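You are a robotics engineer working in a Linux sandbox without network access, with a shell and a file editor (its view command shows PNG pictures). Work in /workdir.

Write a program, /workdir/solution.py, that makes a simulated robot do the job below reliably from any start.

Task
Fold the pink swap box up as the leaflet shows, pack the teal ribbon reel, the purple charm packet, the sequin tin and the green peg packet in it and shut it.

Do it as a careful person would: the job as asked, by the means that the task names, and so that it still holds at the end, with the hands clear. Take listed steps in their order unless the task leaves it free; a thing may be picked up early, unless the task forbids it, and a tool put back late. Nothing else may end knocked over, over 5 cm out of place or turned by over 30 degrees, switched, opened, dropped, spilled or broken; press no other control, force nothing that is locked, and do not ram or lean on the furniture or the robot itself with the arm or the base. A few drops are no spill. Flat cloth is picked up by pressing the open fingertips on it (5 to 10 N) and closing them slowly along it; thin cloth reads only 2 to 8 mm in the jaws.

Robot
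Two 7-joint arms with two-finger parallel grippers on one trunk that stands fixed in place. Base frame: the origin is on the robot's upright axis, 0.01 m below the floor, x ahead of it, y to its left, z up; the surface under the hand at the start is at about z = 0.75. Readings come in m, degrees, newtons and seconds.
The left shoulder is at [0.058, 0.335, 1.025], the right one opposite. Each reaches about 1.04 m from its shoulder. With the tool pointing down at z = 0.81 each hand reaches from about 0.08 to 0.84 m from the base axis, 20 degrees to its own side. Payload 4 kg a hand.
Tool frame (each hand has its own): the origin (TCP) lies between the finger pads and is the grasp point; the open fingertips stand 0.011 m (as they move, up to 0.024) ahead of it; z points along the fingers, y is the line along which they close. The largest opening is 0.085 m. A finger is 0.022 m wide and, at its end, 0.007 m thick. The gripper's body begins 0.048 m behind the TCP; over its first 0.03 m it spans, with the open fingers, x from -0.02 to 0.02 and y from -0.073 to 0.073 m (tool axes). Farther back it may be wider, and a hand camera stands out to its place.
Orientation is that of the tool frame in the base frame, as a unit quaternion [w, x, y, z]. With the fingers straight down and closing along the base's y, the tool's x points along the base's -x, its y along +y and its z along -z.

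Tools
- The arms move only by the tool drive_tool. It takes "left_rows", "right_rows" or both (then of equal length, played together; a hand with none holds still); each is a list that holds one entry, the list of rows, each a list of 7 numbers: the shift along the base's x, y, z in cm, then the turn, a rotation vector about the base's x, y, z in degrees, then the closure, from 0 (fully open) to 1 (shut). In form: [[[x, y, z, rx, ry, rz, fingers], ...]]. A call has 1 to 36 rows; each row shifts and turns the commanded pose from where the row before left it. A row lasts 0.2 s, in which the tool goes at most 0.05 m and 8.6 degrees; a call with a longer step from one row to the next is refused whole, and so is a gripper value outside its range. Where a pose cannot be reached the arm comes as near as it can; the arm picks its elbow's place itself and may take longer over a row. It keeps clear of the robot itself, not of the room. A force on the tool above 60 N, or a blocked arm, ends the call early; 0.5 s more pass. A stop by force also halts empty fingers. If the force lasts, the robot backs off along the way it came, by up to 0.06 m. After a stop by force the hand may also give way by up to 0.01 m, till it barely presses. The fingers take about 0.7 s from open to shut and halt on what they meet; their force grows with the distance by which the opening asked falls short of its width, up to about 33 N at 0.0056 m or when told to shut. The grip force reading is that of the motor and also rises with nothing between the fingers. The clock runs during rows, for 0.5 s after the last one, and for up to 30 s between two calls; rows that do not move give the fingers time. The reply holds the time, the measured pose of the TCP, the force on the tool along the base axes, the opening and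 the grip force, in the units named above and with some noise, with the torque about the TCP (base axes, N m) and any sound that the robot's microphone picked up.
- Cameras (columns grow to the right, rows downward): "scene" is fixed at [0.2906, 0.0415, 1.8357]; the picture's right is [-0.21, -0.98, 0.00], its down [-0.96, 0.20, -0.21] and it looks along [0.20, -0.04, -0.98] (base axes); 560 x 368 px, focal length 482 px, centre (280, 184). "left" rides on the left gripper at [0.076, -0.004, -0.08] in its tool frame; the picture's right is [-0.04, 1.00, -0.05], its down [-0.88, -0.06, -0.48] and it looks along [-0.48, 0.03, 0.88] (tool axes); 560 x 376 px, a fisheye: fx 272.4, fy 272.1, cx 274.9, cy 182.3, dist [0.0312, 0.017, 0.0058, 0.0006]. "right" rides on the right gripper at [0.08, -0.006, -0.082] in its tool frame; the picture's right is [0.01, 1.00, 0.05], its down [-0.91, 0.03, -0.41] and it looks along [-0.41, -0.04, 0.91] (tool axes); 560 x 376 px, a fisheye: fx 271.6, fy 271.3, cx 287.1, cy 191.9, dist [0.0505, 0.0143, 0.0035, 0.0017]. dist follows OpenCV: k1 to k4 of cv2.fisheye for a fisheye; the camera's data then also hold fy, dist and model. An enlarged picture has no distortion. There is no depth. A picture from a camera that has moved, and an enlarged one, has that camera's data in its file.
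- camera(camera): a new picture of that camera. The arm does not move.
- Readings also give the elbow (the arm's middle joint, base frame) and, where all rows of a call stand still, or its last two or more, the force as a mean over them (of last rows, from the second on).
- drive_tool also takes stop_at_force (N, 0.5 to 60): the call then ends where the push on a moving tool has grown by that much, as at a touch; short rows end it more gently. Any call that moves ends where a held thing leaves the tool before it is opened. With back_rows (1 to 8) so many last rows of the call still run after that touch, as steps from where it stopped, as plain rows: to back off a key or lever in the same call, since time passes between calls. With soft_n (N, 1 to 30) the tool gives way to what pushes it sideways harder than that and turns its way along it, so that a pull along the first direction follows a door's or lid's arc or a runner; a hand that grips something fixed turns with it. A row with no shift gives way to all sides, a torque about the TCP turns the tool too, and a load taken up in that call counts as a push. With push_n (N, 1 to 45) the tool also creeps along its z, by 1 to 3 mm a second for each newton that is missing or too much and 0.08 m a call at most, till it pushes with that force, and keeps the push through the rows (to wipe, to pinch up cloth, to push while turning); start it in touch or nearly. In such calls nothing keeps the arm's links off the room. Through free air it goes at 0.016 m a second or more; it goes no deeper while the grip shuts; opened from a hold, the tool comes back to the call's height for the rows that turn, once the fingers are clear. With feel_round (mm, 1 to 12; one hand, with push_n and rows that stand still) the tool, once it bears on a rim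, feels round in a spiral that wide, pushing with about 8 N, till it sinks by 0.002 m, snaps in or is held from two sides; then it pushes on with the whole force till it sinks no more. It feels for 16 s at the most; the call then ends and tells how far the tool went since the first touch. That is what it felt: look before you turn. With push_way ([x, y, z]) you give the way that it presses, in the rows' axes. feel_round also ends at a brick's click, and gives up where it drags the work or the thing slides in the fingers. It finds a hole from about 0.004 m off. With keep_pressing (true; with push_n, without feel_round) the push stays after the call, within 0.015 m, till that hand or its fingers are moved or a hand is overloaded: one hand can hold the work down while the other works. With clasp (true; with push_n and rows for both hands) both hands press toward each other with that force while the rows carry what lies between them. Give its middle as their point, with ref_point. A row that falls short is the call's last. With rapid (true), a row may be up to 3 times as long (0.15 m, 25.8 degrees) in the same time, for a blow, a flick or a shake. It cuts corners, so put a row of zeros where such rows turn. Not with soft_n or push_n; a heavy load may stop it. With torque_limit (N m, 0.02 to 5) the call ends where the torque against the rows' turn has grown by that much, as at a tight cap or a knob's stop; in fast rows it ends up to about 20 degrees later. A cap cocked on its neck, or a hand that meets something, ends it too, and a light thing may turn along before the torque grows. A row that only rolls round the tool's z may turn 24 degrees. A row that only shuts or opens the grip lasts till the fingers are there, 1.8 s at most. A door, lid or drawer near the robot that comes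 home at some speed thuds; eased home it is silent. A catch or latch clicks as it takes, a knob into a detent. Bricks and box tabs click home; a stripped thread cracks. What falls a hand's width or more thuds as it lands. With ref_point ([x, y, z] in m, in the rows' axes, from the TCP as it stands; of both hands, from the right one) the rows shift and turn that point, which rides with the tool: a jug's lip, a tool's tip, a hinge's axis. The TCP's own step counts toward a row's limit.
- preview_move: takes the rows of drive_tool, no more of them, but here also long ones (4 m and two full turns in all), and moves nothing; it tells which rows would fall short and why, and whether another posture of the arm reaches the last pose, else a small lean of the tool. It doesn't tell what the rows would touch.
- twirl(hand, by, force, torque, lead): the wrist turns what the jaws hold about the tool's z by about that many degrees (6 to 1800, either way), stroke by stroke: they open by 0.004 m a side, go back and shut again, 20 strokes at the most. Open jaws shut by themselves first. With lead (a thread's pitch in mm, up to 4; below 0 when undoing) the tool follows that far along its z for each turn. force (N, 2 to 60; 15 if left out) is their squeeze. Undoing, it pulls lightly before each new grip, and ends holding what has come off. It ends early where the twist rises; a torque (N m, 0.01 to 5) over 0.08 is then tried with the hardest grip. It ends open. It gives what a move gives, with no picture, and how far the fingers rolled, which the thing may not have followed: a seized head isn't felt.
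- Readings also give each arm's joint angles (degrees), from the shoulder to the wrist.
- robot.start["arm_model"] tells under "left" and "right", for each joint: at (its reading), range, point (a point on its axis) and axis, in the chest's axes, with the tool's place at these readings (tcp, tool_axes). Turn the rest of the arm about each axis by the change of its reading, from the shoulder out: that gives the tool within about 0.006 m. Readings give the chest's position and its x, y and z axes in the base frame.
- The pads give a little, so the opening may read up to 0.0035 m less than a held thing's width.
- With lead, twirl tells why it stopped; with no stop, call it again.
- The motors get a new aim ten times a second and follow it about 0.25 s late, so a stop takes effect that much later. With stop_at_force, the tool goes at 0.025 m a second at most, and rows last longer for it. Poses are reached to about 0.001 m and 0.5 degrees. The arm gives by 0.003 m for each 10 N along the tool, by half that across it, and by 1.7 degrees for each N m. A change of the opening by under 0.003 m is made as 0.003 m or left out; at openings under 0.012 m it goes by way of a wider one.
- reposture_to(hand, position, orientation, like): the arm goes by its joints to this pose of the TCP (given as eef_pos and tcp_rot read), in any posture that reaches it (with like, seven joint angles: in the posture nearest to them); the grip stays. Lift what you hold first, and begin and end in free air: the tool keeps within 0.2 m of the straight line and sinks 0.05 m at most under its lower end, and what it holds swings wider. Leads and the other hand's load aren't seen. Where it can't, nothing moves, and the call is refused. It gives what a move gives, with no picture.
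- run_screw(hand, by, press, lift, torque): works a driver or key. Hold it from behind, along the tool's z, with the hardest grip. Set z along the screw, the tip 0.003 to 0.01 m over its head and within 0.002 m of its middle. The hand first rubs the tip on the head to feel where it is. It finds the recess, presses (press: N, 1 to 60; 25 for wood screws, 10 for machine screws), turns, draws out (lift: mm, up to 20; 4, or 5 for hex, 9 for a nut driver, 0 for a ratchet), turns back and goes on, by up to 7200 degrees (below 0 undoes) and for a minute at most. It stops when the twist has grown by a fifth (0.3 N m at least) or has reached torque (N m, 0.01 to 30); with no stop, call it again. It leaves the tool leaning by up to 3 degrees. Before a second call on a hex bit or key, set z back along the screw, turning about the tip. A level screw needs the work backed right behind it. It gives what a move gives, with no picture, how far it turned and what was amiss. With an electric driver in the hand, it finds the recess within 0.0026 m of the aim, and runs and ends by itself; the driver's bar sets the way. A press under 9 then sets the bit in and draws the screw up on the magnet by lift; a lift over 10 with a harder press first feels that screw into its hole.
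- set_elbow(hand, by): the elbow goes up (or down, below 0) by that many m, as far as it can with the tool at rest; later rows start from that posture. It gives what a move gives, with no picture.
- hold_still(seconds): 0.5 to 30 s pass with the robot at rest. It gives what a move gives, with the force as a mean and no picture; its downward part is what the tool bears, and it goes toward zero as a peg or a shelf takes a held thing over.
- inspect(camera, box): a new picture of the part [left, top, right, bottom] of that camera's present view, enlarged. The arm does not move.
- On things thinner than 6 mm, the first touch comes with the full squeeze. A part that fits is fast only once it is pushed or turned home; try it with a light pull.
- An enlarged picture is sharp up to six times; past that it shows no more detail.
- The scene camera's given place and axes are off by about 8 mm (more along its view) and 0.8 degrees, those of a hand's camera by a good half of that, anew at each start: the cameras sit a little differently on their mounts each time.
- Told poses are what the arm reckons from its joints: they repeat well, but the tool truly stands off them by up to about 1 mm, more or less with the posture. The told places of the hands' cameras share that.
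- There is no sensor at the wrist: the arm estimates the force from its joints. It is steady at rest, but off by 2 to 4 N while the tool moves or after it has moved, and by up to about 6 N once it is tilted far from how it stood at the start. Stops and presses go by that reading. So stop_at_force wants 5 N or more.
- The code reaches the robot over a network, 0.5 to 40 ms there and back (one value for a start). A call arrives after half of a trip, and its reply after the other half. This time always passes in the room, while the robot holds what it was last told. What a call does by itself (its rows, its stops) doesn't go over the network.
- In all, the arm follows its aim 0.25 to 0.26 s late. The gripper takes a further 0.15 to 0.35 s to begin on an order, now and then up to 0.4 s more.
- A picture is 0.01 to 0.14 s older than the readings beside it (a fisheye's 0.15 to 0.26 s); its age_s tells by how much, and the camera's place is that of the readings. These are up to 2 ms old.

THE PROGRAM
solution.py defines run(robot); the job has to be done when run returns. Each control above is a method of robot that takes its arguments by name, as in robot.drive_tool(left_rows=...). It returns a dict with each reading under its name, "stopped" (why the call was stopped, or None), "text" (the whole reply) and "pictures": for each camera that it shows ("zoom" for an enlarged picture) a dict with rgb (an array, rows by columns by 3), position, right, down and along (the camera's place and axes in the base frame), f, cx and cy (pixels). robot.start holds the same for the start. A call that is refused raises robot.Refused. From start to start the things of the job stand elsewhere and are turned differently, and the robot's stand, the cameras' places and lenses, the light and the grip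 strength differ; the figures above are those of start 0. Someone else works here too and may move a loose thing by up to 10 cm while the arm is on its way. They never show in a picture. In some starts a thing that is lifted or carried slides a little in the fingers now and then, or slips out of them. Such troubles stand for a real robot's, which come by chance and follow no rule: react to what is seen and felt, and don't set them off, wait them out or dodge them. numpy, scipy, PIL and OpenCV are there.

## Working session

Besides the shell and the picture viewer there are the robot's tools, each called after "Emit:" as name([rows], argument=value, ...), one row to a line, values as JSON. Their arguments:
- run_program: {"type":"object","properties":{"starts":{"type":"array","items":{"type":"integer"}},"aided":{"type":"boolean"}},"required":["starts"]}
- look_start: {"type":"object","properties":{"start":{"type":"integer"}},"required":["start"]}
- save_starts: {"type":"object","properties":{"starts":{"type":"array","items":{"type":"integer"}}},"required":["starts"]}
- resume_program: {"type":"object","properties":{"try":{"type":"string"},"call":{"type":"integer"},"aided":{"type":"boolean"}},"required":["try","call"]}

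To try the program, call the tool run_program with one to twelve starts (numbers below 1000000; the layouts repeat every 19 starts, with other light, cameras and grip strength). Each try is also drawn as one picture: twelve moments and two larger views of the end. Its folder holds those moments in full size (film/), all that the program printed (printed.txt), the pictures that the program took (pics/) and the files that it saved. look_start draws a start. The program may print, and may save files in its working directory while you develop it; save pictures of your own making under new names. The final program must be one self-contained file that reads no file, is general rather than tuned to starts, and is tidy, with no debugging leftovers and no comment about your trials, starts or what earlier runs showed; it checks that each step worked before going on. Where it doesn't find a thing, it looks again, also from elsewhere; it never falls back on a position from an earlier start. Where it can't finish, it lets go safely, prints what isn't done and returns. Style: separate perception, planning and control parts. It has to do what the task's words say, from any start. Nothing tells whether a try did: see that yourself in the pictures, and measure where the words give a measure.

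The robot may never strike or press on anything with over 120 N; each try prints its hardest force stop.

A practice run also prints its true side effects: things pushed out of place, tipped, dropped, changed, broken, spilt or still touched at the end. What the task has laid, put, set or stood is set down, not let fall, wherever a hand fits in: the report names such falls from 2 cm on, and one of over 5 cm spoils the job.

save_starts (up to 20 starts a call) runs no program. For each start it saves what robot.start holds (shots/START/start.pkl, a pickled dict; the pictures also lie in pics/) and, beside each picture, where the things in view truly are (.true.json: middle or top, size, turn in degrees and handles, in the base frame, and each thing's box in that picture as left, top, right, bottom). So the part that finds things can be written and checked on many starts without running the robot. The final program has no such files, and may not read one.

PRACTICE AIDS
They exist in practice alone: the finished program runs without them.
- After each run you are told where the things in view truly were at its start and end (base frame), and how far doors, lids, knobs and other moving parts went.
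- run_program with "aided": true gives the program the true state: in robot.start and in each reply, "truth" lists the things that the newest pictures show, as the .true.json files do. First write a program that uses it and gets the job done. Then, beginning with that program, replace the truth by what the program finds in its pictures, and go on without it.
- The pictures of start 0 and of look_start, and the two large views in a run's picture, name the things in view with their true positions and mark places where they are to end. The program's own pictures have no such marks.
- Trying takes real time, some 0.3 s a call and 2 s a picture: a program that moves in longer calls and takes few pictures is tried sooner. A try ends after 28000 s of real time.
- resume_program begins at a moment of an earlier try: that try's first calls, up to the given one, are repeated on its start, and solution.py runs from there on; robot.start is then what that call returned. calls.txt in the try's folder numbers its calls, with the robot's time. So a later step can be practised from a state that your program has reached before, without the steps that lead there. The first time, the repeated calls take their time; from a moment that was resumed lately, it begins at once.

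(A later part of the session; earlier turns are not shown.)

```bash
cd /workdir && cat src/10_model.py src/40_plan.py src/50_control.py
```

```text
"""Fold a flat mailer box, pack four small things in it and shut it.

Lengths are in mm and angles in degrees.  The box's frame has its origin under the middle of
the floor, u towards the front wall, v towards the robot and z up.  A hand's position is that
of its shut fingertips.
"""
import itertools
from collections import namedtuple

import cv2
import numpy as np
from scipy import ndimage
from scipy.spatial.transform import Rotation

# ======================================================================================
# Geometry and the model of the box
# ======================================================================================

HANDS = ('left', 'right')
UP = np.array([0.0, 0.0, 1.0])
FRONT, BACK = 1, -1                  # sign of u
NEAR, FAR = 1, -1                    # sign of v
EDGE_NAME = {NEAR: 'near', FAR: 'far'}
SIDES_UP = {'near side': (60, 98), 'far side': (60, 98)}
ROUGH_TABLE_Z = 745.0

CARD, MID = 3.1, 1.6                 # heights of the flat card's upper face and of its creases
HALF_LENGTH, HALF_WIDTH = 86.7, 81.5  # of the floor, between its creases
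WALL, LID, FLAP, WING = 48.0, 163.0, 39.5, 39.5
EAR_U, WING_V = 83.2, 76.9           # creases of the ears and of the wings
INNER_END = 187.0                    # the flat blank's end on the side of the front wall
FLAP_U = -297.5                      # the flap's crease on the flat blank


def cos_sin(angle):
    return np.cos(np.radians(angle)), np.sin(np.radians(angle))


def turn(vector):
    """The matrix of a rotation vector."""
    return cv2.Rodrigues(np.radians(np.asarray(vector, float)))[0]


def wrap(angle):
    return (angle + 180.0) % 360.0 - 180.0


class Pose(namedtuple('Pose', 'tip attitude gap')):
    """A hand's fingertips, its axes and its opening."""

    def at_level(self, z):
        return self._replace(tip=np.array([*self.tip[:2], z]))


class Frame:
    """The box's frame.  It is mirrored where the lid lies to the robot's left."""

    def __init__(self, origin, yaw):
        self.origin, self.yaw = np.array(origin, float), wrap(yaw)
        c, s = cos_sin(yaw)
        self.side = 1 if s >= 0 else -1
        self.axes = np.array([[c, s, 0], [-s * self.side, c * self.side, 0], [0, 0, 1]]).T

    def point(self, local):
        return self.origin + np.asarray(local, float) @ self.axes.T

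    def local(self, point):
        return (np.asarray(point, float) - self.origin) @ self.axes

    def moved(self, dx=0.0, dy=0.0, dyaw=0.0, dz=0.0):
        return Frame(self.origin + [dx, dy, dz], self.yaw + dyaw)

    def attitude(self, lean=0.0, towards=0.0, camera=270.0):
        """A hand that points down with its camera at one bearing, then leans to another.

        Bearings are counted from u to v.
        """
        c, s = cos_sin(towards)
        tilt = self.axes @ turn(lean * np.array([-s, c, 0]))
        x, z = tilt @ [*cos_sin(camera), 0], -tilt @ UP
        return np.column_stack([x, np.cross(z, x), z])

    def pose(self, place, lean=0.0, towards=0.0, camera=270.0, gap=0.0):
        return Pose(self.point(place), self.attitude(lean, towards, camera), gap)


Panel = namedtuple('Panel', 'parent crease outward outline')


def make_panels():
    """The flat blank: each panel's parent, a point of its crease, its direction and outline."""
    def both_halves(*half):
        return [*half, *[(u, -v) for u, v in half[::-1]]]

    def strip(parent, u0, u1, v0, v1):
        return parent, (u0, 0), (np.sign(u1 - u0), 0), both_halves((u0, v0), (u1, v1))

    panels = {
        'floor': strip(None, -HALF_LENGTH, HALF_LENGTH, HALF_WIDTH, HALF_WIDTH),
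        'front': strip('floor', HALF_LENGTH, 134.6, HALF_WIDTH, HALF_WIDTH),
        'top': strip('front', 134.6, 141.3, 78.5, 78.5),
        'inner': ('top', (141.3, 0), (1, 0), both_halves(
            (141.3, 78.5), (INNER_END, 75.5), (INNER_END, 63), (190.2, 58), (190.2, 30),
            (INNER_END, 25))),
        'back': strip('floor', -HALF_LENGTH, -134.5, HALF_WIDTH, HALF_WIDTH),
        'lid': strip('back', -134.5, FLAP_U, WING_V, WING_V),
        'flap': strip('lid', FLAP_U, FLAP_U - FLAP, 71, 60),
    }
    for sign, edge in EDGE_NAME.items():
        side = edge + ' side'
        for name, (parent, crease, outward, outline) in {
            side: ('floor', (0, HALF_WIDTH), (0, 1), [
                (-EAR_U, HALF_WIDTH), (EAR_U, HALF_WIDTH), (EAR_U, 130), (-EAR_U, 130)]),
            edge + ' front ear': (side, (EAR_U, 0), (1, 0), [
                (EAR_U, 84), (142.6, 84), (142.6, 118), (124, 128), (EAR_U, 128)]),
            edge + ' back ear': (side, (-EAR_U, 0), (-1, 0), [
                (-EAR_U, 84), (-138.4, 84), (-138.4, 118), (-119, 128), (-EAR_U, 128)]),
            edge + ' wing': ('lid', (0, WING_V), (0, 1), [
                (-141, WING_V), (-144, 88), (-154, 99), (-169, 109), (-184, 116.4), (-275, 116.4),
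                (-291.5, WING_V)]),
        }.items():
            panels[name] = (parent, *[np.multiply(x, (1, sign)) for x in (crease, outward, outline)])
    return {name: Panel(parent, *[np.array(x, float) for x in rest])
            for name, (parent, *rest) in panels.items()}


PANELS = make_panels()
NAMES = list(PANELS)


def branch(name):
    """A panel and all that hangs on it."""
    return [name] + [n for child in NAMES if PANELS[child].parent == name for n in branch(child)]


def sample_borders(spacing=5.0):
    """Points on all panels' borders: panel, place, outward normal and the panel beyond, or -1."""
    outlines = [panel.outline.astype(np.float32) for panel in PANELS.values()]
    rows = []
    for index, outline in enumerate(outlines):
        winding = np.sign(cv2.contourArea(outline, oriented=True))
        for a, b in zip(outline, np.roll(outline, -1, 0)):
            length = np.linalg.norm(b - a)
            normal = winding * np.array([b[1] - a[1], a[0] - b[0]]) / length
            count = int(length / spacing)
            for k in range(count):
                place = a + (b - a) * (k + 0.5) / count
                probe = tuple(map(float, place + 0.5 * normal))
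                beyond = [i for i, other in enumerate(outlines)
                          if cv2.pointPolygonTest(other, probe, False) > 0]
                rows.append((index, (*place, MID), (*normal, 0), beyond[0] if beyond else -1))
    return [np.array(column) for column in zip(*rows)]


BORDER_PANEL, BORDER_PLACE, BORDER_NORMAL, BORDER_BEYOND = sample_borders()
HULLS = [cv2.convexHull(panel.outline.astype(np.float32))[:, 0] for panel in PANELS.values()]


class Box:
    """A state of the box: its frame and the angle by which each panel is folded."""

    def __init__(self, frame, angles=None):
        self.frame, self.angles = frame, {**dict.fromkeys(NAMES, 0.0), **(angles or {})}
        poses = {None: (frame.axes, frame.origin)}
        for name, panel in PANELS.items():
            axes, origin = poses[panel.parent]
            fold = turn(self.angles[name] * np.array([panel.outward[1], -panel.outward[0], 0]))
            pivot = np.array([*panel.crease, MID])
            poses[name] = axes @ fold, origin + axes @ (pivot - fold @ pivot)
        self.axes, self.origins = (np.array([poses[name][k] for name in NAMES]) for k in (0, 1))

    def folded(self, angles):
        return Box(self.frame, {**self.angles, **angles})

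    def point(self, name, flat):
        """Where points of the flat blank that belong to that panel are now."""
        index, flat = NAMES.index(name), np.asarray(flat, float)
        return self.origins[index] + flat @ self.axes[index, :, :2].T + MID * self.axes[index, :, 2]

    def outlines(self):
        return [self.point(name, panel.outline) for name, panel in PANELS.items()]

    def border(self):
        return self.origins[BORDER_PANEL] + np.einsum('nij,nj->ni', self.axes[BORDER_PANEL], BORDER_PLACE)

    def standing_points(self):
        """The points of the panels' borders that are off the table."""
        points = self.border()
        return points[points[:, 2] > self.frame.origin[2] + 10]

    def hides(self, points, eye, owners):
        """Which points are hidden from the eye by a panel other than their own."""
        hidden = np.zeros(len(points), bool)
        for index, hull in enumerate(HULLS):
            start = (points - self.origins[index]) @ self.axes[index] - MID * UP
            end = (eye - self.origins[index]) @ self.axes[index] - MID * UP
            crossing = (start[:, 2] * np.sign(end[2]) < -0.5) & (owners != index)
            start = start[crossing]
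            hit = (start + (end - start) * (start[:, 2:] / (start[:, 2:] - end[2])))[:, None, :2]
            sides, offsets = np.roll(hull, -1, 0) - hull, hit - hull
            hidden[crossing] |= np.all(
                sides[:, 0] * offsets[..., 1] > sides[:, 1] * offsets[..., 0], axis=1)
        return hidden


# ======================================================================================
# Planning
# ======================================================================================

BASE = Frame((0, 0, 0), 0)           # the robot's own frame, for bearings counted from x to y
SHOULDER = {'left': np.array([58, 335, 1025]), 'right': np.array([58, -335, 1025])}
OUTWARD = {'left': 1, 'right': -1}
WRIST, WRIST_REACH = 334.0, 670.0    # behind the fingertips; from the shoulder, with a margin
FINGER = 11.0                        # half the fingers' width
LID_PIN = -194.0                     # where the flat lid is held down
GRIP_HEIGHT, GRIP_LEAN = 8.0, 10.0
SLOTS = {'teal ribbon reel': (-34, -41), 'sequin tin': (-34, 41),
         'purple charm packet': (32, -35), 'green peg packet': (32, 34)}
Grasp = namedtuple('Grasp', 'hand bearing lean width')


def rectangle(frame, u0, u1, v0, v1):
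    return frame.point([(u0, v0, 0), (u1, v0, 0), (u1, v1, 0), (u0, v1, 0)])


def work_frame(table, frame, farthest):
    """A place square to the robot, with the box's floor on the table as far as reach allows."""
    for x in range(430, 700, 5):
        work = Frame((x, 40 * frame.side, frame.origin[2]), 90 * frame.side)
        borne = np.all(table.depth(work.point([(-235, 0, 0), (0, 0, 0), (190, 0, 0)])) > (50, 70, 40))
        if borne and (x >= farthest or np.all(table.depth(rectangle(work, -90, 90, -85, 85)) > 25)):
            break
    return work


def slide_frames(start, end):
    shift, angle = end.origin - start.origin, wrap(end.yaw - start.yaw)
    return [start.moved(*(t * shift[:2]), t * angle) for t in np.linspace(0, 1, 13)]


def work_zone(frame, work):
    """Polygons that the blank and the low hands sweep over."""
    return [rectangle(work, -400, 255, -170, 170), rectangle(frame, -70, 20, 0, 175),
            *[rectangle(f, -340, 190, -130, 130) for f in slide_frames(frame, work)]]


def zone_distance(zone, place):
    point = (float(place[0]), float(place[1]))
    return min(-cv2.pointPolygonTest(np.float32(polygon[:, :2]), point, True) for polygon in zone)


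def parking_spot(table, zone, hand, taken):
    """A bare spot near that hand, clear of the work, of the table's edges and of taken places."""
    grid, points = table.grid, table.grid.points
    room = np.min([
        grid.step * ndimage.distance_transform_edt(np.pad(table.bare, 1))[1:-1, 1:-1] - 60,
        grid.step * ndimage.distance_transform_edt(1 - grid.fill(zone)) - 80,
        table.depth(points) - 80,
        *[np.linalg.norm(points - place, axis=-1) - 120 for place in taken]], axis=0)
    way = np.linalg.norm(points[..., :2] - (460, 450 * OUTWARD[hand]), axis=-1)
    return points[np.unravel_index(np.argmin(way - 10 * np.minimum(room, 0)), grid.shape)]


def grasp_pose(grasp, place, height, gap):
    return BASE.pose(place + height * UP, grasp.lean, grasp.bearing + 180, grasp.bearing, gap)


def plan_grasp(item, others, box):
    """A grasp in reach and clear of other things: upright and across the width, if it can be."""
    walls = box.standing_points()
    hand = 'left' if item.place[1] > 0 else 'right'
    ahead = np.degrees(np.arctan2(*(item.place - SHOULDER[hand])[1::-1]))
    if KINDS[item.name].round:
        ways = [(roll, ROUND_WIDTH) for roll in range(-90, 91, 15)]
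    else:
        ways = [(wrap(item.yaw - ahead + 90 * k), (item.width, item.length)[k % 2]) for k in range(4)]

    def cost(grasp):
        tip, attitude, _ = grasp_pose(grasp, item.place, 80, 0)
        stretch = np.linalg.norm(tip - WRIST * attitude[:, 2] - SHOULDER[hand]) - WRIST_REACH
        fingers = [item.place + sign * (grasp.width / 2 + 20) * attitude[:, 1] for sign in (1, -1)]
        room = min([np.linalg.norm(f - o.place) - 32 for f in fingers for o in others]
                   + [np.linalg.norm((walls - f)[:, :2], axis=1).min(initial=99) for f in fingers])
        return (20 * max(stretch, 0) + 20 * max(20 - room, 0) + 10 * grasp.lean
                + 6 * grasp.width + abs(grasp.bearing - ahead))
    return min((Grasp(hand, ahead + roll, lean, width)
                for roll, width in ways for lean in (GRIP_LEAN, 20, 30)), key=cost)


class Hinge(namedtuple('Hinge', 'name u v bearing width')):
    """A point on a crease that lies on the table, as the centre of a shut hand's strokes."""

    @property
    def outward(self):
        return np.array([*cos_sin(self.bearing), 0])

    def pose(self, frame, beyond, angle, rise=0.0):
        """The fingers' flat side `beyond` the edge of the panel when that stands at this angle."""
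        out, up = (self.width + beyond) * np.array(cos_sin(angle))
        return frame.pose((self.u, self.v, MID + up + rise) + (FINGER + out) * self.outward,
                          -2, self.bearing, 270 if self.bearing % 180 else self.bearing)

    def clearance(self, tip):
        """How far the fingers are from the edge of the flat panel."""
        return (tip - (self.u, self.v, 0)) @ self.outward - self.width - FINGER

    def moved_in(self, distance):
        u, v = (self.u, self.v) - distance * self.outward[:2]
        return self._replace(u=u, v=v)

    def edge_height(self, box):
        edge = (self.u, self.v) + self.width * self.outward[:2]
        return box.frame.local(box.point(self.name, edge))[2]


def side_hinge(sign, u):
    return Hinge(EDGE_NAME[sign] + ' side', u, sign * HALF_WIDTH, 90 * sign, WALL)


def wing_hinge(sign, u):
    return Hinge(EDGE_NAME[sign] + ' wing', u, sign * WING_V, 90 * sign, WING - 1)


FRONT_END = Hinge('inner', 137, 0, 0, INNER_END - 137)
BACK_END = Hinge('flap', FLAP_U, 0, 180, FLAP)


def ear_pose(frame, end, sign, angle, stand_off=14.5):
    """The finger against the outer face of an ear; `end` is the sign of its u."""
    c, s = cos_sin(angle)
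    return frame.pose((end * (EAR_U + 36 * c + stand_off * s), sign * (85 - 36 * s + stand_off * c), 15))


def jaw_pose(frame, u, z, lean, gap, finger):
    """Open jaws, leaning to u, with the tip of one finger (the sign of its side) at (u, z)."""
    c, s = cos_sin(lean)
    out, back = -finger * gap / 2, np.interp(gap, [0, 25, 51, 70, 85], [0, 1, 3.5, 8, 13])
    return frame.pose((u + out * c - back * s, 0, z - out * s - back * c), lean, gap=gap)


def scoop_pose(frame, radius, angle):
    """The lower jaw under the inner wall, placed about the front wall's crease."""
    c, s = cos_sin(angle)
    return jaw_pose(frame, 85.5 + radius * c, MID + radius * s, 42, 36, 1)


def tuck_pose(frame, u, z, lean=0.0):
    """A shut hand with its flat side to the front wall, and that side's lower edge at (u, z)."""
    c, s = cos_sin(lean)
    return frame.pose((u - FINGER * c, 0, z + FINGER * s), lean, camera=0)


def corner_pose(frame, lean, press):
    """The shut fingers' end face, leaning, against the upper crease of the upright front wall."""
    c, s = cos_sin(lean)
    out = MID - press
    return frame.pose((HALF_LENGTH + out * s - 5 * c, 0, MID + WALL + out * c + 5 * s), lean, camera=0)


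def flap_pose(frame, swing, bend, depth, pull=0.0, gap=0.0):
    """Jaws on the flap, `depth` from its crease, with back wall and lid swung up in one line."""
    place = np.array([-HALF_LENGTH, 0, MID])
    for length, angle in ((WALL + LID + pull, swing), (depth, swing + bend)):
        c, s = cos_sin(angle)
        place += (-length * c, 0, length * s)
    return frame.pose(place, swing + bend - 90, gap=gap)


def palm_pose(frame, lean):
    """The fingers' backs on the lid's crease, so that they roll the lid over as they lean."""
    c, s = cos_sin(lean)
    return frame.pose((-88.2 - 10 * c - 18 * s, 0, 50 + 10 * s - 18 * c), lean)


# ======================================================================================
# Control
# ======================================================================================

class Failure(Exception):
    """A step could not be done."""


class Arms:
    """Moves the hands by poses of their fingertips and keeps track of what was commanded."""

    TIP = 24.0                       # of the shut fingers, ahead of the TCP
    OPEN = 85.0

    def __init__(self, robot):
        self.robot, self.reading, self.clicks = robot, robot.start, 0
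        self.aim = {hand: self.measured(hand) for hand in HANDS}

    def measured(self, hand):
        attitude = Rotation.from_quat(np.roll(self.reading[hand + '_tcp_rot'], -1)).as_matrix()
        tip = 1000 * np.array(self.reading[hand + '_eef_pos']) + self.TIP * attitude[:, 2]
        return Pose(tip, attitude, 1000 * self.reading[hand + '_finger_gap'])

    def force(self, hand):
        return np.array(self.reading.get(hand + '_mean force', self.reading[hand + '_contact_force']))

    def grip_force(self, hand):
        return self.reading[hand + '_grasp_force']

    def adopt(self, hand):
        """Takes the measured pose as the commanded one."""
        self.aim[hand] = self.measured(hand)._replace(gap=self.aim[hand].gap)

    def rows(self, hands, goals, step):
        """Rows that take these hands to their goals together."""
        changes = {}
        for hand in hands:
            start, goal = self.aim[hand], goals.get(hand, self.aim[hand])
            angles = np.degrees(Rotation.from_matrix(goal.attitude @ start.attitude.T).as_rotvec())
            changes[hand], self.aim[hand] = (start, goal.tip - start.tip, angles), goal
        count = int(np.ceil(max(max(np.linalg.norm(shift) / step, np.linalg.norm(angles) / 8, 1)
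                                for _, shift, angles in changes.values())))
        rows = {}
        for hand, (start, shift, angles) in changes.items():
            track = [t * shift - self.TIP * turn(t * angles) @ start.attitude[:, 2]
                     for t in np.linspace(0, 1, count + 1)]
            closure = float(np.clip(1 - self.aim[hand].gap / self.OPEN, 0, 1))
            rows[hand] = [[*map(float, move / 10), *map(float, angles / count), closure]
                          for move in np.diff(track, axis=0)]
        return rows

    def move(self, way, step=35, still=0, **options):
        """Goes through a list of {hand: pose}, by `step` mm a row.  False if it fell short."""
        hands = [hand for hand in HANDS if any(hand in goals for goals in way)]
        legs = [self.rows(hands, goals, step) for goals in [*way, *[{}] * still]]
        rows = {hand: [row for leg in legs for row in leg[hand]] for hand in hands}
        for first in range(0, len(rows[hands[0]]), 36):
            self.reading = self.robot.drive_tool(
                **{hand + '_rows': [rows[hand][first:first + 36]] for hand in hands}, **options)
            self.clicks += sum(line.count('click') for line in self.reading['text'].splitlines()
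                               if 'heard' in line)
            if self.reading['stopped'] or 'out of reach' in self.reading['text']:
                for hand in HANDS if self.reading['stopped'] else hands:
                    self.adopt(hand)
                return False
        return True

    def follow(self, hand, poses, step=35, still=0, **options):
        return self.move([{hand: pose} for pose in poses], step, still, **options)

    def shift(self, hand, offset, step=35, still=0, **options):
        aim = self.aim[hand]
        return self.follow(hand, [aim._replace(tip=aim.tip + offset)], step, still, **options)

    def set_gap(self, hand, gap):
        self.follow(hand, [self.aim[hand]._replace(gap=gap)], still=3)

    def settle(self, hand, pose):
        """In free air: makes up for whatever the hand is short of this pose."""
        for _ in range(3):
            tip, attitude, _ = self.measured(hand)
            if np.linalg.norm(tip - pose.tip) < 2.0 and np.linalg.norm(attitude - pose.attitude) < 0.04:
                return True
            if np.linalg.norm(self.force(hand)) < 12:
                self.adopt(hand)
                self.follow(hand, [pose], 15, still=1)
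        return False

    def travel(self, hand, pose, level):
        """Up to that level, across, and down to a pose in free air."""
        start, over = (p.at_level(max(level, p.tip[2])) for p in (self.aim[hand], pose))
        self.follow(hand, [start, over], still=1)
        return self.settle(hand, over) and (level <= pose.tip[2] or self.follow(hand, [pose], 12))

    def reposture(self, hand, pose, joints):
        """Goes to the pose, if it can with the elbow back in its best place."""
        try:
            self.reading = self.robot.reposture_to(
                hand=hand, position=((pose.tip - self.TIP * pose.attitude[:, 2]) / 1000).tolist(),
                orientation=np.roll(Rotation.from_matrix(pose.attitude).as_quat(), 1).tolist(),
                like=joints)
            self.adopt(hand)
        except self.robot.Refused:
            self.follow(hand, [pose])

    def wait(self, seconds):
        self.reading = self.robot.hold_still(seconds=seconds)
```

```bash
cd /workdir && cat src/20_box_vision.py src/30_table_vision.py; cat dev/ed.py dev/t5.py
```

```text
# ======================================================================================
# Perception
# ======================================================================================

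GOOD_FIT, POOR_FIT = 0.58, 0.3       # agreement of a state of the box with a picture


class View:
    """A picture with its camera.  `mount` corrects the camera's turn and place, in its axes."""

    def __init__(self, camera, picture, mount=None):
        self.camera, self.rgb = camera, np.asarray(picture['rgb'], np.float32)
        self.told_place = 1000.0 * np.array(picture['position'])
        self.told_axes = np.array([picture[k] for k in ('right', 'down', 'along')], float).T
        self.focal = np.array([picture['f'], picture.get('fy', picture['f'])])
        self.centre = np.array([picture['cx'], picture['cy']]) - 0.5
        self.fisheye = picture['dist'] if picture.get('model') == 'fisheye' else None
        self.remount(np.zeros(6) if mount is None else mount)
        self.pinkness = np.log(cv2.GaussianBlur(self.rgb, (0, 0), 0.7) + 12) @ np.float32([1, -2, 1])

    def remount(self, mount):
        self.axes = self.told_axes @ turn(mount[:3])
        self.place = self.told_place + self.told_axes @ mount[3:]

    def project(self, points):
        seen = (points - self.place) @ self.axes
        if self.fisheye is None:
            return self.centre + self.focal * seen[..., :2] / np.maximum(seen[..., 2:], 1.0)
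        radius = np.hypot(seen[..., :1], seen[..., 1:2]) + 1e-9
        angle = np.arctan2(radius, seen[..., 2:])
        angle = angle * np.polyval([*self.fisheye[::-1], 1.0], angle ** 2)
        return self.centre + self.focal * seen[..., :2] * angle / radius

    def covers(self, pixels, margin=2):
        size = np.array(self.rgb.shape[1::-1])
        return np.all((pixels >= margin) & (pixels <= size - 1 - margin), axis=-1)


def sample(image, pixels):
    """The image at a two-dimensional array of pixel positions."""
    return cv2.remap(image, pixels.astype(np.float32), None, cv2.INTER_LINEAR,
                     borderMode=cv2.BORDER_REPLICATE)


class Grid:
    """A level grid of points: rows run along the base's x and columns along its y."""

    def __init__(self, middle, half_x, half_y, step):
        self.step = step
        x, y = (step * np.arange(-(half // step), half // step + 1) for half in (half_x, half_y))
        self.points = np.stack(np.meshgrid(x, y, [0.0], indexing='ij'), -1)[:, :, 0] + middle
        self.shape = self.points.shape[:2]

    def cells(self, points):
        """(column, row) of each point."""
        return ((np.asarray(points)[..., :2] - self.points[0, 0, :2]) / self.step)[..., ::-1]

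    def point(self, cell):
        return self.points[0, 0] + self.step * np.array([cell[1], cell[0], 0])

    def fill(self, polygons):
        mask = np.zeros(self.shape, np.uint8)
        for polygon in polygons:
            cv2.fillPoly(mask, [np.round(16 * self.cells(polygon)).astype(np.int32)], 1, shift=4)
        return mask


def match_silhouette(views, box, reach, turns):
    """The box shifted and turned to where its silhouette is pinkest against its surroundings."""
    middle = box.frame.point((0, 0, CARD))
    patch, area = Grid(middle, 380, 380, 5), Grid(middle, 380 + reach, 380 + reach, 5)
    maps = []
    for view in views:
        pixels = view.project(area.points)
        pink, covered = np.clip(sample(view.pinkness, pixels), -0.6, 0.8), view.covers(pixels)
        maps.append(np.float32((pink - np.median(pink[covered]) - 0.15) * covered))
    best_score, best = -np.inf, box
    for angle in turns:
        outlines, score = Box(box.frame.moved(dyaw=angle), box.angles).outlines(), 0.0
        for view, pink in zip(views, maps):
            eye = view.place
            inside = patch.fill([eye + (p - eye) * (eye[2] - middle[2])
                                 / np.maximum(eye[2] - p[:, 2:], 20) for p in outlines])
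            ring = cv2.dilate(inside, np.ones((9, 9), np.uint8)) - inside
            band = inside - 0.75 * cv2.erode(inside, np.ones((9, 9), np.uint8))
            weights = np.float32(band / band.sum() - ring / ring.sum())
            score = score + cv2.matchTemplate(pink, weights, cv2.TM_CCORR)
        if score.max() > best_score:
            shift = np.array(np.unravel_index(score.argmax(), score.shape)) - len(score) // 2
            best_score = score.max()
            best = Box(box.frame.moved(*(area.step * shift), angle), box.angles)
    return best


class Edges:
    """Compares states of the box with one view: pink has to end where a visible face ends."""

    def __init__(self, view, box):
        self.view, self.dark = view, view.rgb[..., 0] < 70
        chosen = self.visible(box)
        pixels, normals = self.trace(box, chosen)
        self.pink = self.evidence = np.zeros_like(view.pinkness)
        if len(chosen) >= 20:
            profiles = self.profiles(view.pinkness, pixels, normals, np.array([-7, 7]))
            high, low = np.percentile(profiles[:, 0], 60), np.percentile(profiles[:, 1], 25)
            span = max(high - low, 0.2)
            self.pink = np.float32(np.clip(1 + (view.pinkness - high) / span, 0, 1))
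            self.evidence = np.clip(1 + (view.pinkness - high) / min(span / 2, 0.2), -1, 1)
            self.evidence[self.dark] = 0         # the black fingers may hide anything

    def facing(self, box):
        """Per panel: 1 if the camera sees its inner face, -1 if its outer one."""
        return np.sign(np.einsum('ij,ij->i', self.view.place - box.origins, box.axes[:, :, 2]) - MID)

    def places(self, box, chosen):
        panel = BORDER_PANEL[chosen]
        lift = (CARD - MID) * self.facing(box)[panel] * (BORDER_BEYOND[chosen] < 0)
        flat = BORDER_PLACE[chosen] + lift[:, None] * UP
        return box.origins[panel] + np.einsum('nij,nj->ni', box.axes[panel], flat)

    def visible(self, box, panels=None):
        """The border points in sight that lie on a cut edge or on the ridge of a fold."""
        facing = self.facing(box)
        wanted = (BORDER_BEYOND < 0) | (facing[BORDER_PANEL] < facing[BORDER_BEYOND])
        if panels is not None:
            wanted &= np.isin(BORDER_PANEL, [NAMES.index(name) for name in panels])
        chosen = np.flatnonzero(wanted)
        places = self.places(box, chosen)
        return chosen[self.view.covers(self.view.project(places), 4)
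                      & ~box.hides(places, self.view.place, BORDER_PANEL[chosen])]

    def trace(self, box, chosen):
        """Pixels of border points and the directions in the picture that lead off their faces."""
        view, panel, places = self.view, BORDER_PANEL[chosen], self.places(box, chosen)
        faces = box.axes[panel, :, 2] * self.facing(box)[panel, None]
        along = np.cross(faces, np.einsum('nij,nj->ni', box.axes[panel], BORDER_NORMAL[chosen]))
        pixels = view.project(places)
        normals = (view.project(places + along) - pixels)[:, ::-1] * [-1, 1]
        normals /= np.linalg.norm(normals, axis=1, keepdims=True) + 1e-9
        ridge = (CARD - MID) * view.focal[0] / np.linalg.norm(places - view.place, axis=1)
        return pixels + normals * (ridge * (BORDER_BEYOND[chosen] >= 0))[:, None], normals

    @staticmethod
    def profiles(image, pixels, normals, offsets):
        if not len(pixels):
            return np.zeros((0, len(offsets)))
        return sample(image, pixels[:, None] + normals[:, None] * offsets[None, :, None])

    def support(self, box, panels=None):
        """Per visible border point, how sharply the pink ends there (up to 1)."""
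        profiles = self.profiles(self.pink, *self.trace(box, self.visible(box, panels)),
                                 np.array([-1.5, 1.5]))
        return profiles[:, 0] - profiles[:, 1]

    def silhouette(self, box):
        pixels = np.int32(16 * np.clip(self.view.project(box.border()), -2000, 2000))
        inside = np.zeros(self.pink.shape, np.uint8)
        for index in range(len(NAMES)):
            cv2.fillPoly(inside, [pixels[BORDER_PANEL == index]], 1, shift=4)
        return inside

    def cover(self, box):
        """Pink pixels less other pixels within the box's silhouette."""
        return self.evidence[self.silhouette(box) > 0].sum()

    def agreement(self, box):
        """The share of the silhouette's border, where no finger hides it, that the picture bears out."""
        pixels, normals = self.trace(box, self.visible(box))
        unclear = self.profiles(self.silhouette(box) | self.dark, pixels, normals, np.array([3]))[:, 0]
        support = self.support(box)[unclear == 0]
        return np.sum(support > 0.25) / max(len(support), 50)

    def find(self, box, reach, panels):
        """Border points near which the pink ends, the pixels where it does, and their normals."""
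        chosen = self.visible(box, panels)
        pixels, normals = self.trace(box, chosen)
        offsets = np.arange(-reach - 1.5, reach + 1.6, 0.5)
        profiles = self.profiles(self.pink, pixels, normals, offsets)
        drops, offsets = profiles[:, :-4] - profiles[:, 4:], offsets[2:-2]
        peaks = 1 + np.argmax((drops * (1 - 0.4 * (offsets / reach) ** 2))[:, 1:-1], axis=1)
        before, top, after = (drops[np.arange(len(peaks)), peaks + k] for k in (-1, 0, 1))
        shifts = offsets[peaks] + np.clip(
            0.25 * (after - before) / np.maximum(2 * top - before - after, 1e-3), -0.5, 0.5)
        found = top > 0.25
        return chosen[found], (pixels + normals * shifts[:, None])[found], normals[found]

    def misses(self, box, found):
        chosen, targets, normals = found
        return np.einsum('ij,ij->i', self.trace(box, chosen)[0] - targets, normals)


def fit_edges(edges, build, spreads, reaches, panels=None):
    """Robust Gauss-Newton fit.  `build` makes a Box of the unknowns, whose priors are `spreads`."""
    spreads = np.array(spreads, float)
    unknowns = np.zeros(len(spreads))
    for reach in reaches:
        box = build(unknowns)
        found = [e.find(box, reach, panels) for e in edges]

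        def misses(values):
            state = build(values)
            return np.concatenate([e.misses(state, f) for e, f in zip(edges, found)])

        miss = misses(unknowns)
        slopes = np.column_stack([(misses(unknowns + 0.01 * unit) - miss) / 0.01
                                  for unit in np.eye(len(spreads))])
        slopes[np.abs(slopes) > 20] = 0          # a panel seen edge-on has changed its face
        step = np.zeros(len(spreads))
        for scale in (1.0, 0.5, 0.25, 0.25):
            weights = 1 / (1 + ((miss + slopes @ step) / (scale * reach + 0.3)) ** 2) ** 2
            step = -np.linalg.solve((slopes.T * weights) @ slopes + np.diag(spreads ** -2),
                                    slopes.T @ (weights * miss) + unknowns / spreads ** 2)
        unknowns = unknowns + step
    return build(unknowns), unknowns


def find_blank(views, table_z):
    """The flat blank, anywhere on the table."""
    box = match_silhouette(views, Box(Frame((520, 0, table_z), 0)), 450, range(0, 360, 8))
    return match_silhouette(views, box, 30, range(-6, 7, 2))


def calibrate(views, box, height_spread):
    """Fits the flat blank and the cameras' mounts together: (box, mounts, least agreement)."""
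    cameras = sorted({view.camera for view in views})
    edges = [Edges(view, box) for view in views]

    def mounts(values):
        return dict(zip(cameras, values[4:].reshape(-1, 6)))

    def build(values):
        for view in views:
            view.remount(mounts(values)[view.camera])
        return Box(box.frame.moved(*values[:4]))

    spreads = [30, 30, 10, height_spread] + [0.25, 0.25, 0.25, 2, 2, 5] * len(cameras)
    fitted, values = fit_edges(edges, build, spreads, (14, 10, 6, 4, 2, 2))
    return fitted, mounts(values), min(e.agreement(fitted) for e in edges)


def track_box(views, box, ranges):
    """The box's present state and its agreement with the views.

    `ranges` holds the least and greatest angle of each panel to be measured, parents first.
    """
    known = [name for name in NAMES if not any(name in branch(other) for other in ranges)]

    def refine(edges, state, names, reaches, panels=None):
        def build(values):
            changed = {name: state.angles[name] + v for name, v in zip(names, values[3:])}
            return Box(state.frame.moved(*values[:3]), {**state.angles, **changed})
        return fit_edges(edges, build, [3, 3, 1] + [3] * len(names), reaches, panels)[0]

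    def measure(state):
        edges = [Edges(view, state) for view in views]
        for reaches, panels in (((12, 6, 3), known), ((6, 3, 2), None)):
            state = refine(edges, state, [], reaches, panels)
            for name, (low, high) in ranges.items():
                trials = [state.folded({name: a}) for a in np.arange(low, high + 1, 2.0)]
                scores = [sum(e.support(t, branch(name)).sum() + 0.1 * e.cover(t) for e in edges)
                          for t in trials]
                state = trials[np.argmax(scores)]
        state = refine(edges, state, list(ranges), (3, 2))
        return state, min(e.agreement(state) for e in edges)

    best, best_fit = measure(box)
    expected = box.folded({name: np.clip(box.angles[name], *span) for name, span in ranges.items()})
    for shape in (best, expected)[:1 + (best_fit < GOOD_FIT)]:       # has the box been moved?
        rough = match_silhouette(views[:1], shape, 130, range(-24, 25, 6))
        if np.linalg.norm(rough.frame.origin - best.frame.origin) > 8:
            moved, fit = measure(Box(measure(Box(rough.frame, box.angles))[0].frame, box.angles))
            if fit > 1.15 * best_fit:
                best, best_fit = moved, fit
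    return best, best_fit


Kind = namedtuple('Kind', 'round colour threshold')
KINDS = {                            # colour: weights of log R, G and B
    'teal ribbon reel': Kind(True, (-1, 0.5, 0.5), 0.48),
    'purple charm packet': Kind(False, (-0.5, -0.5, 1), 0.17),
    'sequin tin': Kind(True, (0.5, 0.5, -1), 0.40),
    'green peg packet': Kind(False, (-1, 1, 0), 0.50),
}
ITEM_HEIGHT, ROUND_WIDTH = 19.0, 49.0
Item = namedtuple('Item', 'name place yaw length width quality')


def card_colour(view, box):
    """Log RGB of the flat blank.  It serves as this camera's colour standard."""
    flat = np.stack(np.meshgrid(np.arange(-280, 130, 10), np.arange(-70, 71, 10), CARD), -1)
    colours = sample(view.rgb, view.project(box.frame.point(flat[:, :, 0])))
    return np.log(np.median(colours, axis=(0, 1)) + 12)


def find_blobs(view, standard, name, grid):
    """Patches of this item's colour on the grid, each as an Item with the quality of its shape."""
    kind = KINDS[name]
    colours = np.log(cv2.GaussianBlur(view.rgb, (0, 0), 0.7) + 12) - standard
    tops, feet = view.project(grid.points + ITEM_HEIGHT * UP), view.project(grid.points)
    tint = np.float32(colours @ kind.colour)
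    strength = sample(tint, tops) * view.covers(tops)
    if not kind.round:               # only the footprint is coloured at both heights
        strength = np.minimum(strength, sample(tint, feet))
    blueness = sample(np.float32(colours @ (0, -1, 1)), tops)
    around = cv2.blur(strength, (int(100 / grid.step),) * 2)
    contrast = cv2.blur(strength, (int(24 / grid.step),) * 2) - around
    peaks = (contrast == ndimage.maximum_filter(contrast, int(50 / grid.step))) & (contrast > 0.1)
    for cell in map(tuple, np.argwhere(peaks & (contrast + around > kind.threshold))):
        labels = ndimage.label(ndimage.binary_fill_holes(
            strength > around[cell] + 0.5 * contrast[cell]))[0]
        if not labels[cell]:
            continue
        patch = labels == labels[cell]
        hull = cv2.convexHull(np.float32(grid.points[patch][:, :2]))
        middle, size, yaw = cv2.minAreaRect(hull)
        length, width = np.sort(size)[::-1] + grid.step
        fullness = cv2.contourArea(hull) / max(size[0] * size[1], 1)
        usual = (34, 34, 0.8) if kind.round else (58, 36, 0.96)
        misfit = np.sum(((np.array([length, width, fullness]) - usual) / (9, 7, 0.15)) ** 2)
        if kind.colour[0] == -1:     # teal is the bluer one of the two greenish things
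            misfit += max(0, (np.median(blueness[patch]) + 0.14) / (-0.07 if kind.round else 0.07)) ** 2
        yield Item(name, np.array([*middle, grid.points[0, 0, 2]]),
                   yaw + 90 * (size[1] > size[0]), length, width, np.exp(-misfit / 2))


def find_item(views, standards, name, grid):
    """The best sighting of the item on the grid, or None.  Views that agree back each other."""
    blobs = [blob for view in views for blob in find_blobs(view, standards[view.camera], name, grid)]

    def backing(blob):
        return blob.quality + sum(other.quality for other in blobs
                                  if np.linalg.norm(other.place - blob.place) < 25)
    return max((blob for blob in blobs if blob.quality > 0.05), key=backing, default=None)


class Table:
    """Where the table top is bare, and the line of its edge on the robot's side."""

    def __init__(self, views, box):
        self.grid = grid = Grid((560, 0, box.frame.origin[2]), 400, 760, 4)
        blank = grid.fill(box.outlines()) > 0
        distance = grid.step * ndimage.distance_transform_edt(~blank)
        seeds = (distance > 12) & (distance < 30)
        self.bare = np.any([self.bare_in(view, seeds) for view in views], axis=0)
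        self.normal, self.offset = self.near_edge(self.bare | (distance < 12), distance < 12)

    def bare_in(self, view, seeds):
        """Smooth areas that reach the seeds, and have the colour that prevails there."""
        colours = np.log(cv2.GaussianBlur(view.rgb, (0, 0), 1.3) + 12)
        slopes = np.linalg.norm(np.hypot(*np.gradient(colours, axis=(0, 1))), axis=-1)
        pixels = view.project(self.grid.points)
        colours, slopes, covered = sample(colours, pixels), sample(slopes, pixels), view.covers(pixels)
        seeds = seeds & covered
        colours -= np.median(colours[seeds], axis=0)
        brightness = colours.mean(axis=-1)
        hue = np.linalg.norm(colours - brightness[..., None], axis=-1)
        smooth = slopes < 0.012 + 2.5 * np.percentile(slopes[seeds], 40)
        labels = ndimage.label(ndimage.binary_opening(
            smooth & covered & (hue < 0.13) & (abs(brightness) < 0.5), iterations=3))[0]
        counts = np.bincount(labels[seeds & (hue < 0.05) & (abs(brightness) < 0.2)])
        return (labels > 0) & np.isin(labels, np.flatnonzero(counts > 0.08 * counts.sum()))

    def near_edge(self, top, ignored):
        """The line across which the top sets in most sharply."""
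        best = (-np.inf, None, None)
        for angle in np.arange(-25, 25.1, 0.5):
            normal = np.array([*cos_sin(angle), 0])
            bins = np.clip(self.grid.points[~ignored] @ normal / 4, 0, None).astype(int)
            counts = np.bincount(bins, top[~ignored], 160)[:160]
            rise = counts[3:] - 2 * counts[:-3]
            best = max(best, (rise.max(), normal, 4.0 * rise.argmax()), key=lambda b: b[0])
        return best[1:]

    def depth(self, points):
        """How far points lie beyond the near edge."""
        return np.asarray(points) @ self.normal - self.offset

import glob
def rep(a,b,n=1):
    hit=[f for f in glob.glob('/workdir/src/*.py')+['/workdir/dev/debug.py'] if a in open(f).read()]
    assert len(hit)==1,(hit,a[:70]); s=open(hit[0]).read(); assert n==0 or s.count(a)==n,(s.count(a),a[:70]); open(hit[0],'w').write(s.replace(a,b))
def between(a,b,new):
    hit=[f for f in glob.glob('/workdir/src/*.py') if a in open(f).read()]; assert len(hit)==1,(hit,a)
    s=open(hit[0]).read(); i=s.index(a); j=s.index(b,i+1) if b else len(s); open(hit[0],'w').write(s[:i]+new+s[j:])
from off import *
import pickle
cal=pickle.load(open('cal46.pkl','rb')); tiles=[]
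for s in S46:
    V,T=survey(s); o,y,m=cal[s]; B=Box(Frame(o,y)); W=V[1:3]
    for v in W: v.remount(m[v.camera])
    st={v.camera:card_colour(v,B) for v in W}; t=time.time()
    tb=Table(W,B); G=tb.grid; t1=time.time()
    ims=[sample(v.rgb,v.project(G.points))*v.covers(v.project(G.points))[...,None] for v in W]
    im=np.ascontiguousarray(np.where(G.points[...,1:2]>0,*ims).astype(np.uint8))
    im[tb.bare^ndimage.binary_erosion(tb.bare)]=(0,0,255); im[abs(tb.depth(G.points))<2.5]=(255,0,0)
    out=[]
    for n in KINDS:
        it=find_item(W,st,n,Grid((580,0,o[2]),350,720,2.5)); c=np.array(T[n]['centre'])*1000
        out.append('None' if it is None else '%3.0f q%.2f'%(np.linalg.norm((it.place-c)[:2]),it.quality)+('' if KINDS[n].round else ' %3.0f'%((it.yaw-T[n]['yaw']+90)%180-90)))
        if it: cv2.circle(im,tuple(int(x) for x in G.cells(it.place)),11,(255,255,0))
    print(s,' | '.join(out),'%.1f %.1f'%(t1-t,time.time()-t1))
    tiles.append(im[::-1,::-1,::-1])
cv2.imwrite('/workdir/v/a.png',np.vstack([np.hstack(tiles[i:i+3]) for i in range(0,12,3)]))
```

```bash
cd /workdir && cat dev/log.sh dev/sum.sh; cat dev/debug.py; cat dev/build.py; ls dev runs | head -150 | tr '\n' ' '
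```

```text
#!/bin/bash
# log.sh run_start from_step [to_step]: compact log
f=$(ls -d /workdir/runs/$1)/printed.txt
sed -n "/^== $2/,/^== ${3:-zzz}/p" $f | grep -v '^$' | grep -v -E '^[0-9]+ (rest|look|overviews|survey|sight|unpin) ' | grep -E -v '^[0-9]+ [a-z_]+ . -?[0-9]+,-?[0-9]+,-?[0-9]+ e -?[012],-?[012],-?[012] F -?[0-4],-?[0-4],-?[0-4]( g[0-9.]+/0)?  \[[^]]*\] $'
#!/bin/bash
for d in /workdir/runs/$1_*; do echo "$(basename $d): $(grep -c LOOK $d/printed.txt) looks; $(grep -E '^(FAIL|END|Stopped)' $d/printed.txt | tr '\n' ' ')"; grep -E '^   >' $d/printed.txt | grep -v click | cut -c6-110 | sort | uniq -c | head -${2:-3}; done

# ---------------- dev only ----------------
import pickle,base64,json,sys,traceback
TN={'front wall':'front','wall top':'top','inner wall':'inner','back wall':'back','lid':'lid','lid flap':'flap'}
def short(n): return n if ' ' not in n else ''.join(w[0] for w in n.split()).upper()
class Proxy:
    def __init__(s,r): s.r=r; s.start=r.start; s.Refused=r.Refused; s.n=N0; s.T={}; s.job=None; s.old={}; s.take(r.start); s.looks=[]; s.pics=0
    def take(s,r):
        s.T.update({t['name'].replace('pink swap box ',''):t for t in r.get('truth') or []})
    def angles(s):
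        b=s.T.get('pink swap box')
        if not b: return {}
        side=Frame((0,0,0),b['yaw']-90).side; o={}
        for n,t in s.T.items():
            if 'now' in t: o[TN.get(n) or n.replace('lid ','').replace('right','near' if side>0 else 'far').replace('left','far' if side>0 else 'near')]=t['now']
        return o
    def err(s,F):
        b=s.T.get('pink swap box')
        if not b: return ''
        d=F.local(np.array(b['centre'])*1000-[0,0,1.5]); return '[%d %d %d y%d%s]'%(*d.round(),round(wrap(b['yaw']-90-F.yaw)),' t%s'%b['tilt'] if b.get('tilt') else '')
    def __getattr__(s,name):
        def f(**k):
            s.n+=1; r=getattr(s.r,name)(**k); s.take(r)
            if name=='camera': s.pics+=1; return r
            for l in r['text'].split('\n'):
                if not l.startswith(('left_','right_','time_s','chest','left joints','right joints','stops so far','head pan')) and 'as was asked' not in l and 'cx and cy' not in l and l and l!='taken': print('   >',l[:170])
            J=s.job; A=J.arms; A.reading=r
            fr=[f for f in traceback.extract_stack()[:-1] if hasattr(Job,f.name) and f.name not in('travel','stroke')]
            a={n:round(v) for n,v in s.angles().items()}; ch=' '.join(f'{short(n)}={v}' for n,v in a.items() if abs(v-s.old.get(n,0))>1)
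            s.old.update({n:v for n,v in a.items() if abs(v-s.old.get(n,0))>1})
            F=J.frame if J.box else BASE; g=lambda v:','.join('%d'%round(x) for x in v)
            hs=[h for h in HANDS if h+'_rows' in k or k.get('hand')==h]
            print(s.n,fr[-1].name[:9] if fr else '',' '.join(f"{h[0]} {g(F.local(A.measured(h).tip))} e {g((A.measured(h).tip-A.aim[h].tip)@F.axes)} F {g(A.force(h)@F.axes)}"+(' g%.1f/%.0f'%(A.measured(h).gap,A.grip_force(h)) if A.measured(h).gap>1 else '') for h in hs),'STOP' if r.get('stopped') else '',s.err(F),ch)
            return r
        return f
_track=track_box
def track_box(views,box,ranges):
    b,fit=_track(views,box,ranges); a=PX.angles()
    print(PX.n,'LOOK fit %.2f'%fit,PX.err(b.frame),'moved %.0f'%np.linalg.norm(b.frame.origin-box.frame.origin),' '.join('%s %.0f/%s'%(short(n),b.angles[n],'%.0f'%a[n] if n in a else '') for n in ranges))
    PX.looks.append(dict(n=PX.n,pic=PX.pics,cams=[v.camera for v in views],mounts=PX.job.mounts,prior=(box.frame.origin,box.frame.yaw,box.angles),ranges=ranges,truth=a,tb=PX.T.get('pink swap box'),res=(b.frame.origin,b.frame.yaw,b.angles),fit=fit))
    pickle.dump(PX.looks,open('looks.pkl','wb'))
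    return b,fit
_fi=find_item
def find_item(views,standards,name,grid):
    it=_fi(views,standards,name,grid); t=PX.T.get(name)
    print(PX.n,'ITEM',name,None if it is None else '%s q%.2f %.0fx%.0f yaw %.0f'%(it.place[:2].round(),it.quality,it.length,it.width,it.yaw%180),t and (t['centre'],t['size'],t['yaw']%180,t['tilt']))
    return it
_cal=calibrate
def calibrate(*a):
    r=_cal(*a); print(PX.n,'CAL %.2f'%r[2],PX.err(r[0].frame),r[0].frame.origin.round(1)); return r
def freeze(x):
    if isinstance(x,tuple) and hasattr(x,'_fields'): return ('@nt',type(x).__name__,[freeze(v) for v in x])
    if isinstance(x,dict): return {k:freeze(v) for k,v in x.items()}
    if isinstance(x,Grid): return ('@grid',(x.points[0,0]+x.points[-1,-1])/2,*(x.points[-1,-1]-x.points[0,0])[:2]/2+.01,x.step)
    if isinstance(x,(Frame,Box,Table)): return ('@ob',type(x).__name__,freeze(x.__dict__))
    return x
def thaw(x):
    if isinstance(x,dict): return {k:thaw(v) for k,v in x.items()}
    if isinstance(x,tuple) and x and isinstance(x[0],str):
        if x[0]=='@nt': return globals()[x[1]](*map(thaw,x[2]))
        if x[0]=='@grid': return Grid(*x[1:])
        if x[0]=='@ob': o=object.__new__(globals()[x[1]]); o.__dict__.update(thaw(x[2])); return o
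    return x
def run(robot):
    global PX
    PX=Proxy(robot); job=PX.job=Job(PX); saved={}; on=not RESUME
    if RESUME:
        PX.n,d=min(((n,thaw(pickle.loads(zlib.decompress(base64.b64decode(b))))) for n,b in RESUME),key=lambda x:sum(np.linalg.norm(x[1]['aim'][h].tip-job.arms.aim[h].tip) for h in HANDS)+abs(x[1].get('t_',robot.start['time_s'])-robot.start['time_s']))
        job.arms.aim=d.pop('aim'); job.__dict__.update(d)
    for name,step in STEPS:
        on=on or step.__name__==FIRST
        if not on: continue
        if step.__name__==UNTIL: break
        saved[step.__name__]=(PX.n,base64.b64encode(zlib.compress(pickle.dumps(freeze({**{k:v for k,v in job.__dict__.items() if k!='arms'},'aim':job.arms.aim,'t_':job.arms.reading['time_s']})))).decode())
        json.dump(saved,open('states.json','w'))
        print('==',step.__name__,PX.n,'t',job.arms.reading['time_s'])
        try: step(job)
        except (Failure,robot.Refused) as e: print('FAIL',step.__name__,e); job.let_go(); break
    print('END',' '.join('%s=%.0f'%(short(n),v) for n,v in PX.angles().items()))
    print('\n'*2500)
import sys,glob,json
# build.py final | build.py dev [until] [run[,run..] first]
s=''.join(open(f).read() for f in sorted(glob.glob('/workdir/src/*.py'))).rstrip()+'\n'
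if sys.argv[1]=='dev':
    a=sys.argv[2:]+[None]*3; R=[]
    for pat in (a[1] or '').split(','):
        for f in sorted(glob.glob(f'/workdir/runs/{pat}/states.json')) if pat else []:
            d=json.load(open(f))
            if a[2] in d: R.append(d[a[2]]); print(f.split('/')[3],'resume at call',R[-1][0])
    s+=f'import zlib\nUNTIL={a[0]!r}; FIRST={a[2]!r}; N0=0; RESUME={R!r}\n'+open('/workdir/dev/debug.py').read()
import os
if os.environ.get('EXP'): s+=open(os.environ['EXP']).read()
open('/workdir/solution.py','w').write(s); compile(s,'solution.py','exec')
dev: b.py build.py cal46.pkl cam.py debug.py e1.py e10.py e11.py e12.py e13.py e14.py e15.py e16.py e17.py e18.py e19.py e2.py e20.py e21.py e22.py e23.py e24.py e25.py e26.py e27.py e3.py e4.py e5.py e6.py e7.py e8.py e9.py e9_front_ok.py ed.py geo.py last.sh lib0.py lib1.py lib2.py lifts.py log.sh mont.py off.py reg.py show.py smoke.py sol_055.py src_055 src_065 stats.py sum.sh t1.py t2.py t3.py t4.py t5.py t6.py x1.py x2.py x3.py  runs: 002_start5 003_start0 004_start0 005_start0 006_start0 007_start0 008_start0 009_start0 010_start0 011_start0 012_start0 013_start0 014_start0 015_start0 017_start0 017_start19 017_start38 018_start0 019_start0 020_start0 021_start0 022_start0 023_start0 024_start0 025_start0 026_start0 027_start0 028_start0 029_start0 030_start0 031_start0 032_start0 033_start0 034_start11 034_start12 034_start17 034_start3 034_start4 034_start8 035_start0 036_start0 037_start0 038_start0 039_start0 040_start0 041_start0 042_start0 043_start0 044_start0 045_start0 046_start20 046_start21 046_start22 046_start23 046_start25 046_start27 046_start29 046_start30 046_start32 046_start34 046_start35 046_start37 047_start0 048_start0 048_start3 048_start4 048_start8 049_start3 049_start4 049_start8 050_start4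 051_start4 052_start1 052_start10 052_start15 052_start17 052_start2 052_start3 053_start1 054_start1 055_start1 055_start10 055_start15 055_start17 055_start2 055_start3 056_start3 
```

```bash
cd /workdir && dev/log.sh 068_start26 raise_far_side raise_front_wall | cut -c1-220 | head -120
```

```text
== raise_far_side 105 t 218.1
109 pin r -15,0,5 e 0,0,17 F -6,8,30  [1 -1 1 y0] 
110 pin r -15,0,5 e 3,-5,17 F 1,1,27  [1 -1 1 y0] 
112 LOOK fit 0.79 [1 -1 1 y0] moved 1 
115 trace l 3,-136,1 e 3,-14,5 F 0,-17,1  [1 5 1 y1] 
116 trace l 5,-113,37 e 5,-15,13 F 3,-16,11  [1 12 1 y2] FS=49
117 trace l 0,-148,31 e 0,0,0 F -1,1,2  [1 11 1 y2] FS=21
119 LOOK fit 0.74 [0 -2 1 y-1] moved 12 FS 21/21
122 trace l 26,-66,25 e 1,-9,14 F 3,-7,16  [0 -2 1 y0] FFE=-12 FS=142 FBE=-12
123 fold_up   [0 -2 1 y0] FFE=-48 FS=152 FBE=-48
124 trace l 25,-117,30 e 0,0,0 F 0,3,-1  [0 -2 1 y0] FFE=-22 FS=89 FBE=-22
126 LOOK fit 0.78 [1 -1 1 y0] moved 1 FS 89/89 FFE -23/-22 FBE -22/-22
== fold_ears 126 t 275.5
129 fold_ear l 57,54,15 e 0,-2,0 F 2,-1,0  [-8 -11 1 y-3] NFE=172 NS=81
130 fold_ear l 114,63,14 e -2,-1,-1 F -1,0,0  [-8 -11 1 y-3] NFE=93
133 fold_ear l 56,-57,15 e -1,0,0 F 3,1,0  [-7 -11 1 y-3] FFE=135
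134 fold_ear l 115,-64,14 e -1,0,-1 F 0,1,0  [-7 -11 1 y-3] FFE=72 FS=86
136 LOOK fit 0.93 [0 -1 1 y0] moved 12 NS 82/81 FS 86/86 NFE 94/93 FFE 72/72
144 pin l 21,1,61 e 1,1,1 F -1,0,5  [0 -1 1 y0] 
146 pin l 21,1,5 e 1,1,17 F 6,6,34  [0 -1 1 y0] 
147 pin l 21,1,5 e -2,-2,17 F 1,1,31  [0 -1 1 y0] 
149 LOOK fit 0.94 [2 0 1 y0] moved 2 
152 fold_ear r -55,58,15 e 1,-1,0 F -1,0,0  [2 0 1 y0] NS=86 NBE=161
153 fold_ear r -115,64,16 e 0,0,1 F 0,0,1  [2 0 1 y0] NBE=88
156 fold_ear r -55,-58,16 e 0,0,1 F -1,0,0  [2 0 1 y0] FS=83 FBE=159
157 fold_ear r -116,-63,16 e 0,1,1 F 1,1,0  [2 0 1 y0] FBE=85
159 LOOK fit 0.95 [1 -1 1 y0] moved 1 NS 87/86 FS 84/83 NBE 88/88 FBE 86/85
== raise_front_wall 166 t 364.2
```

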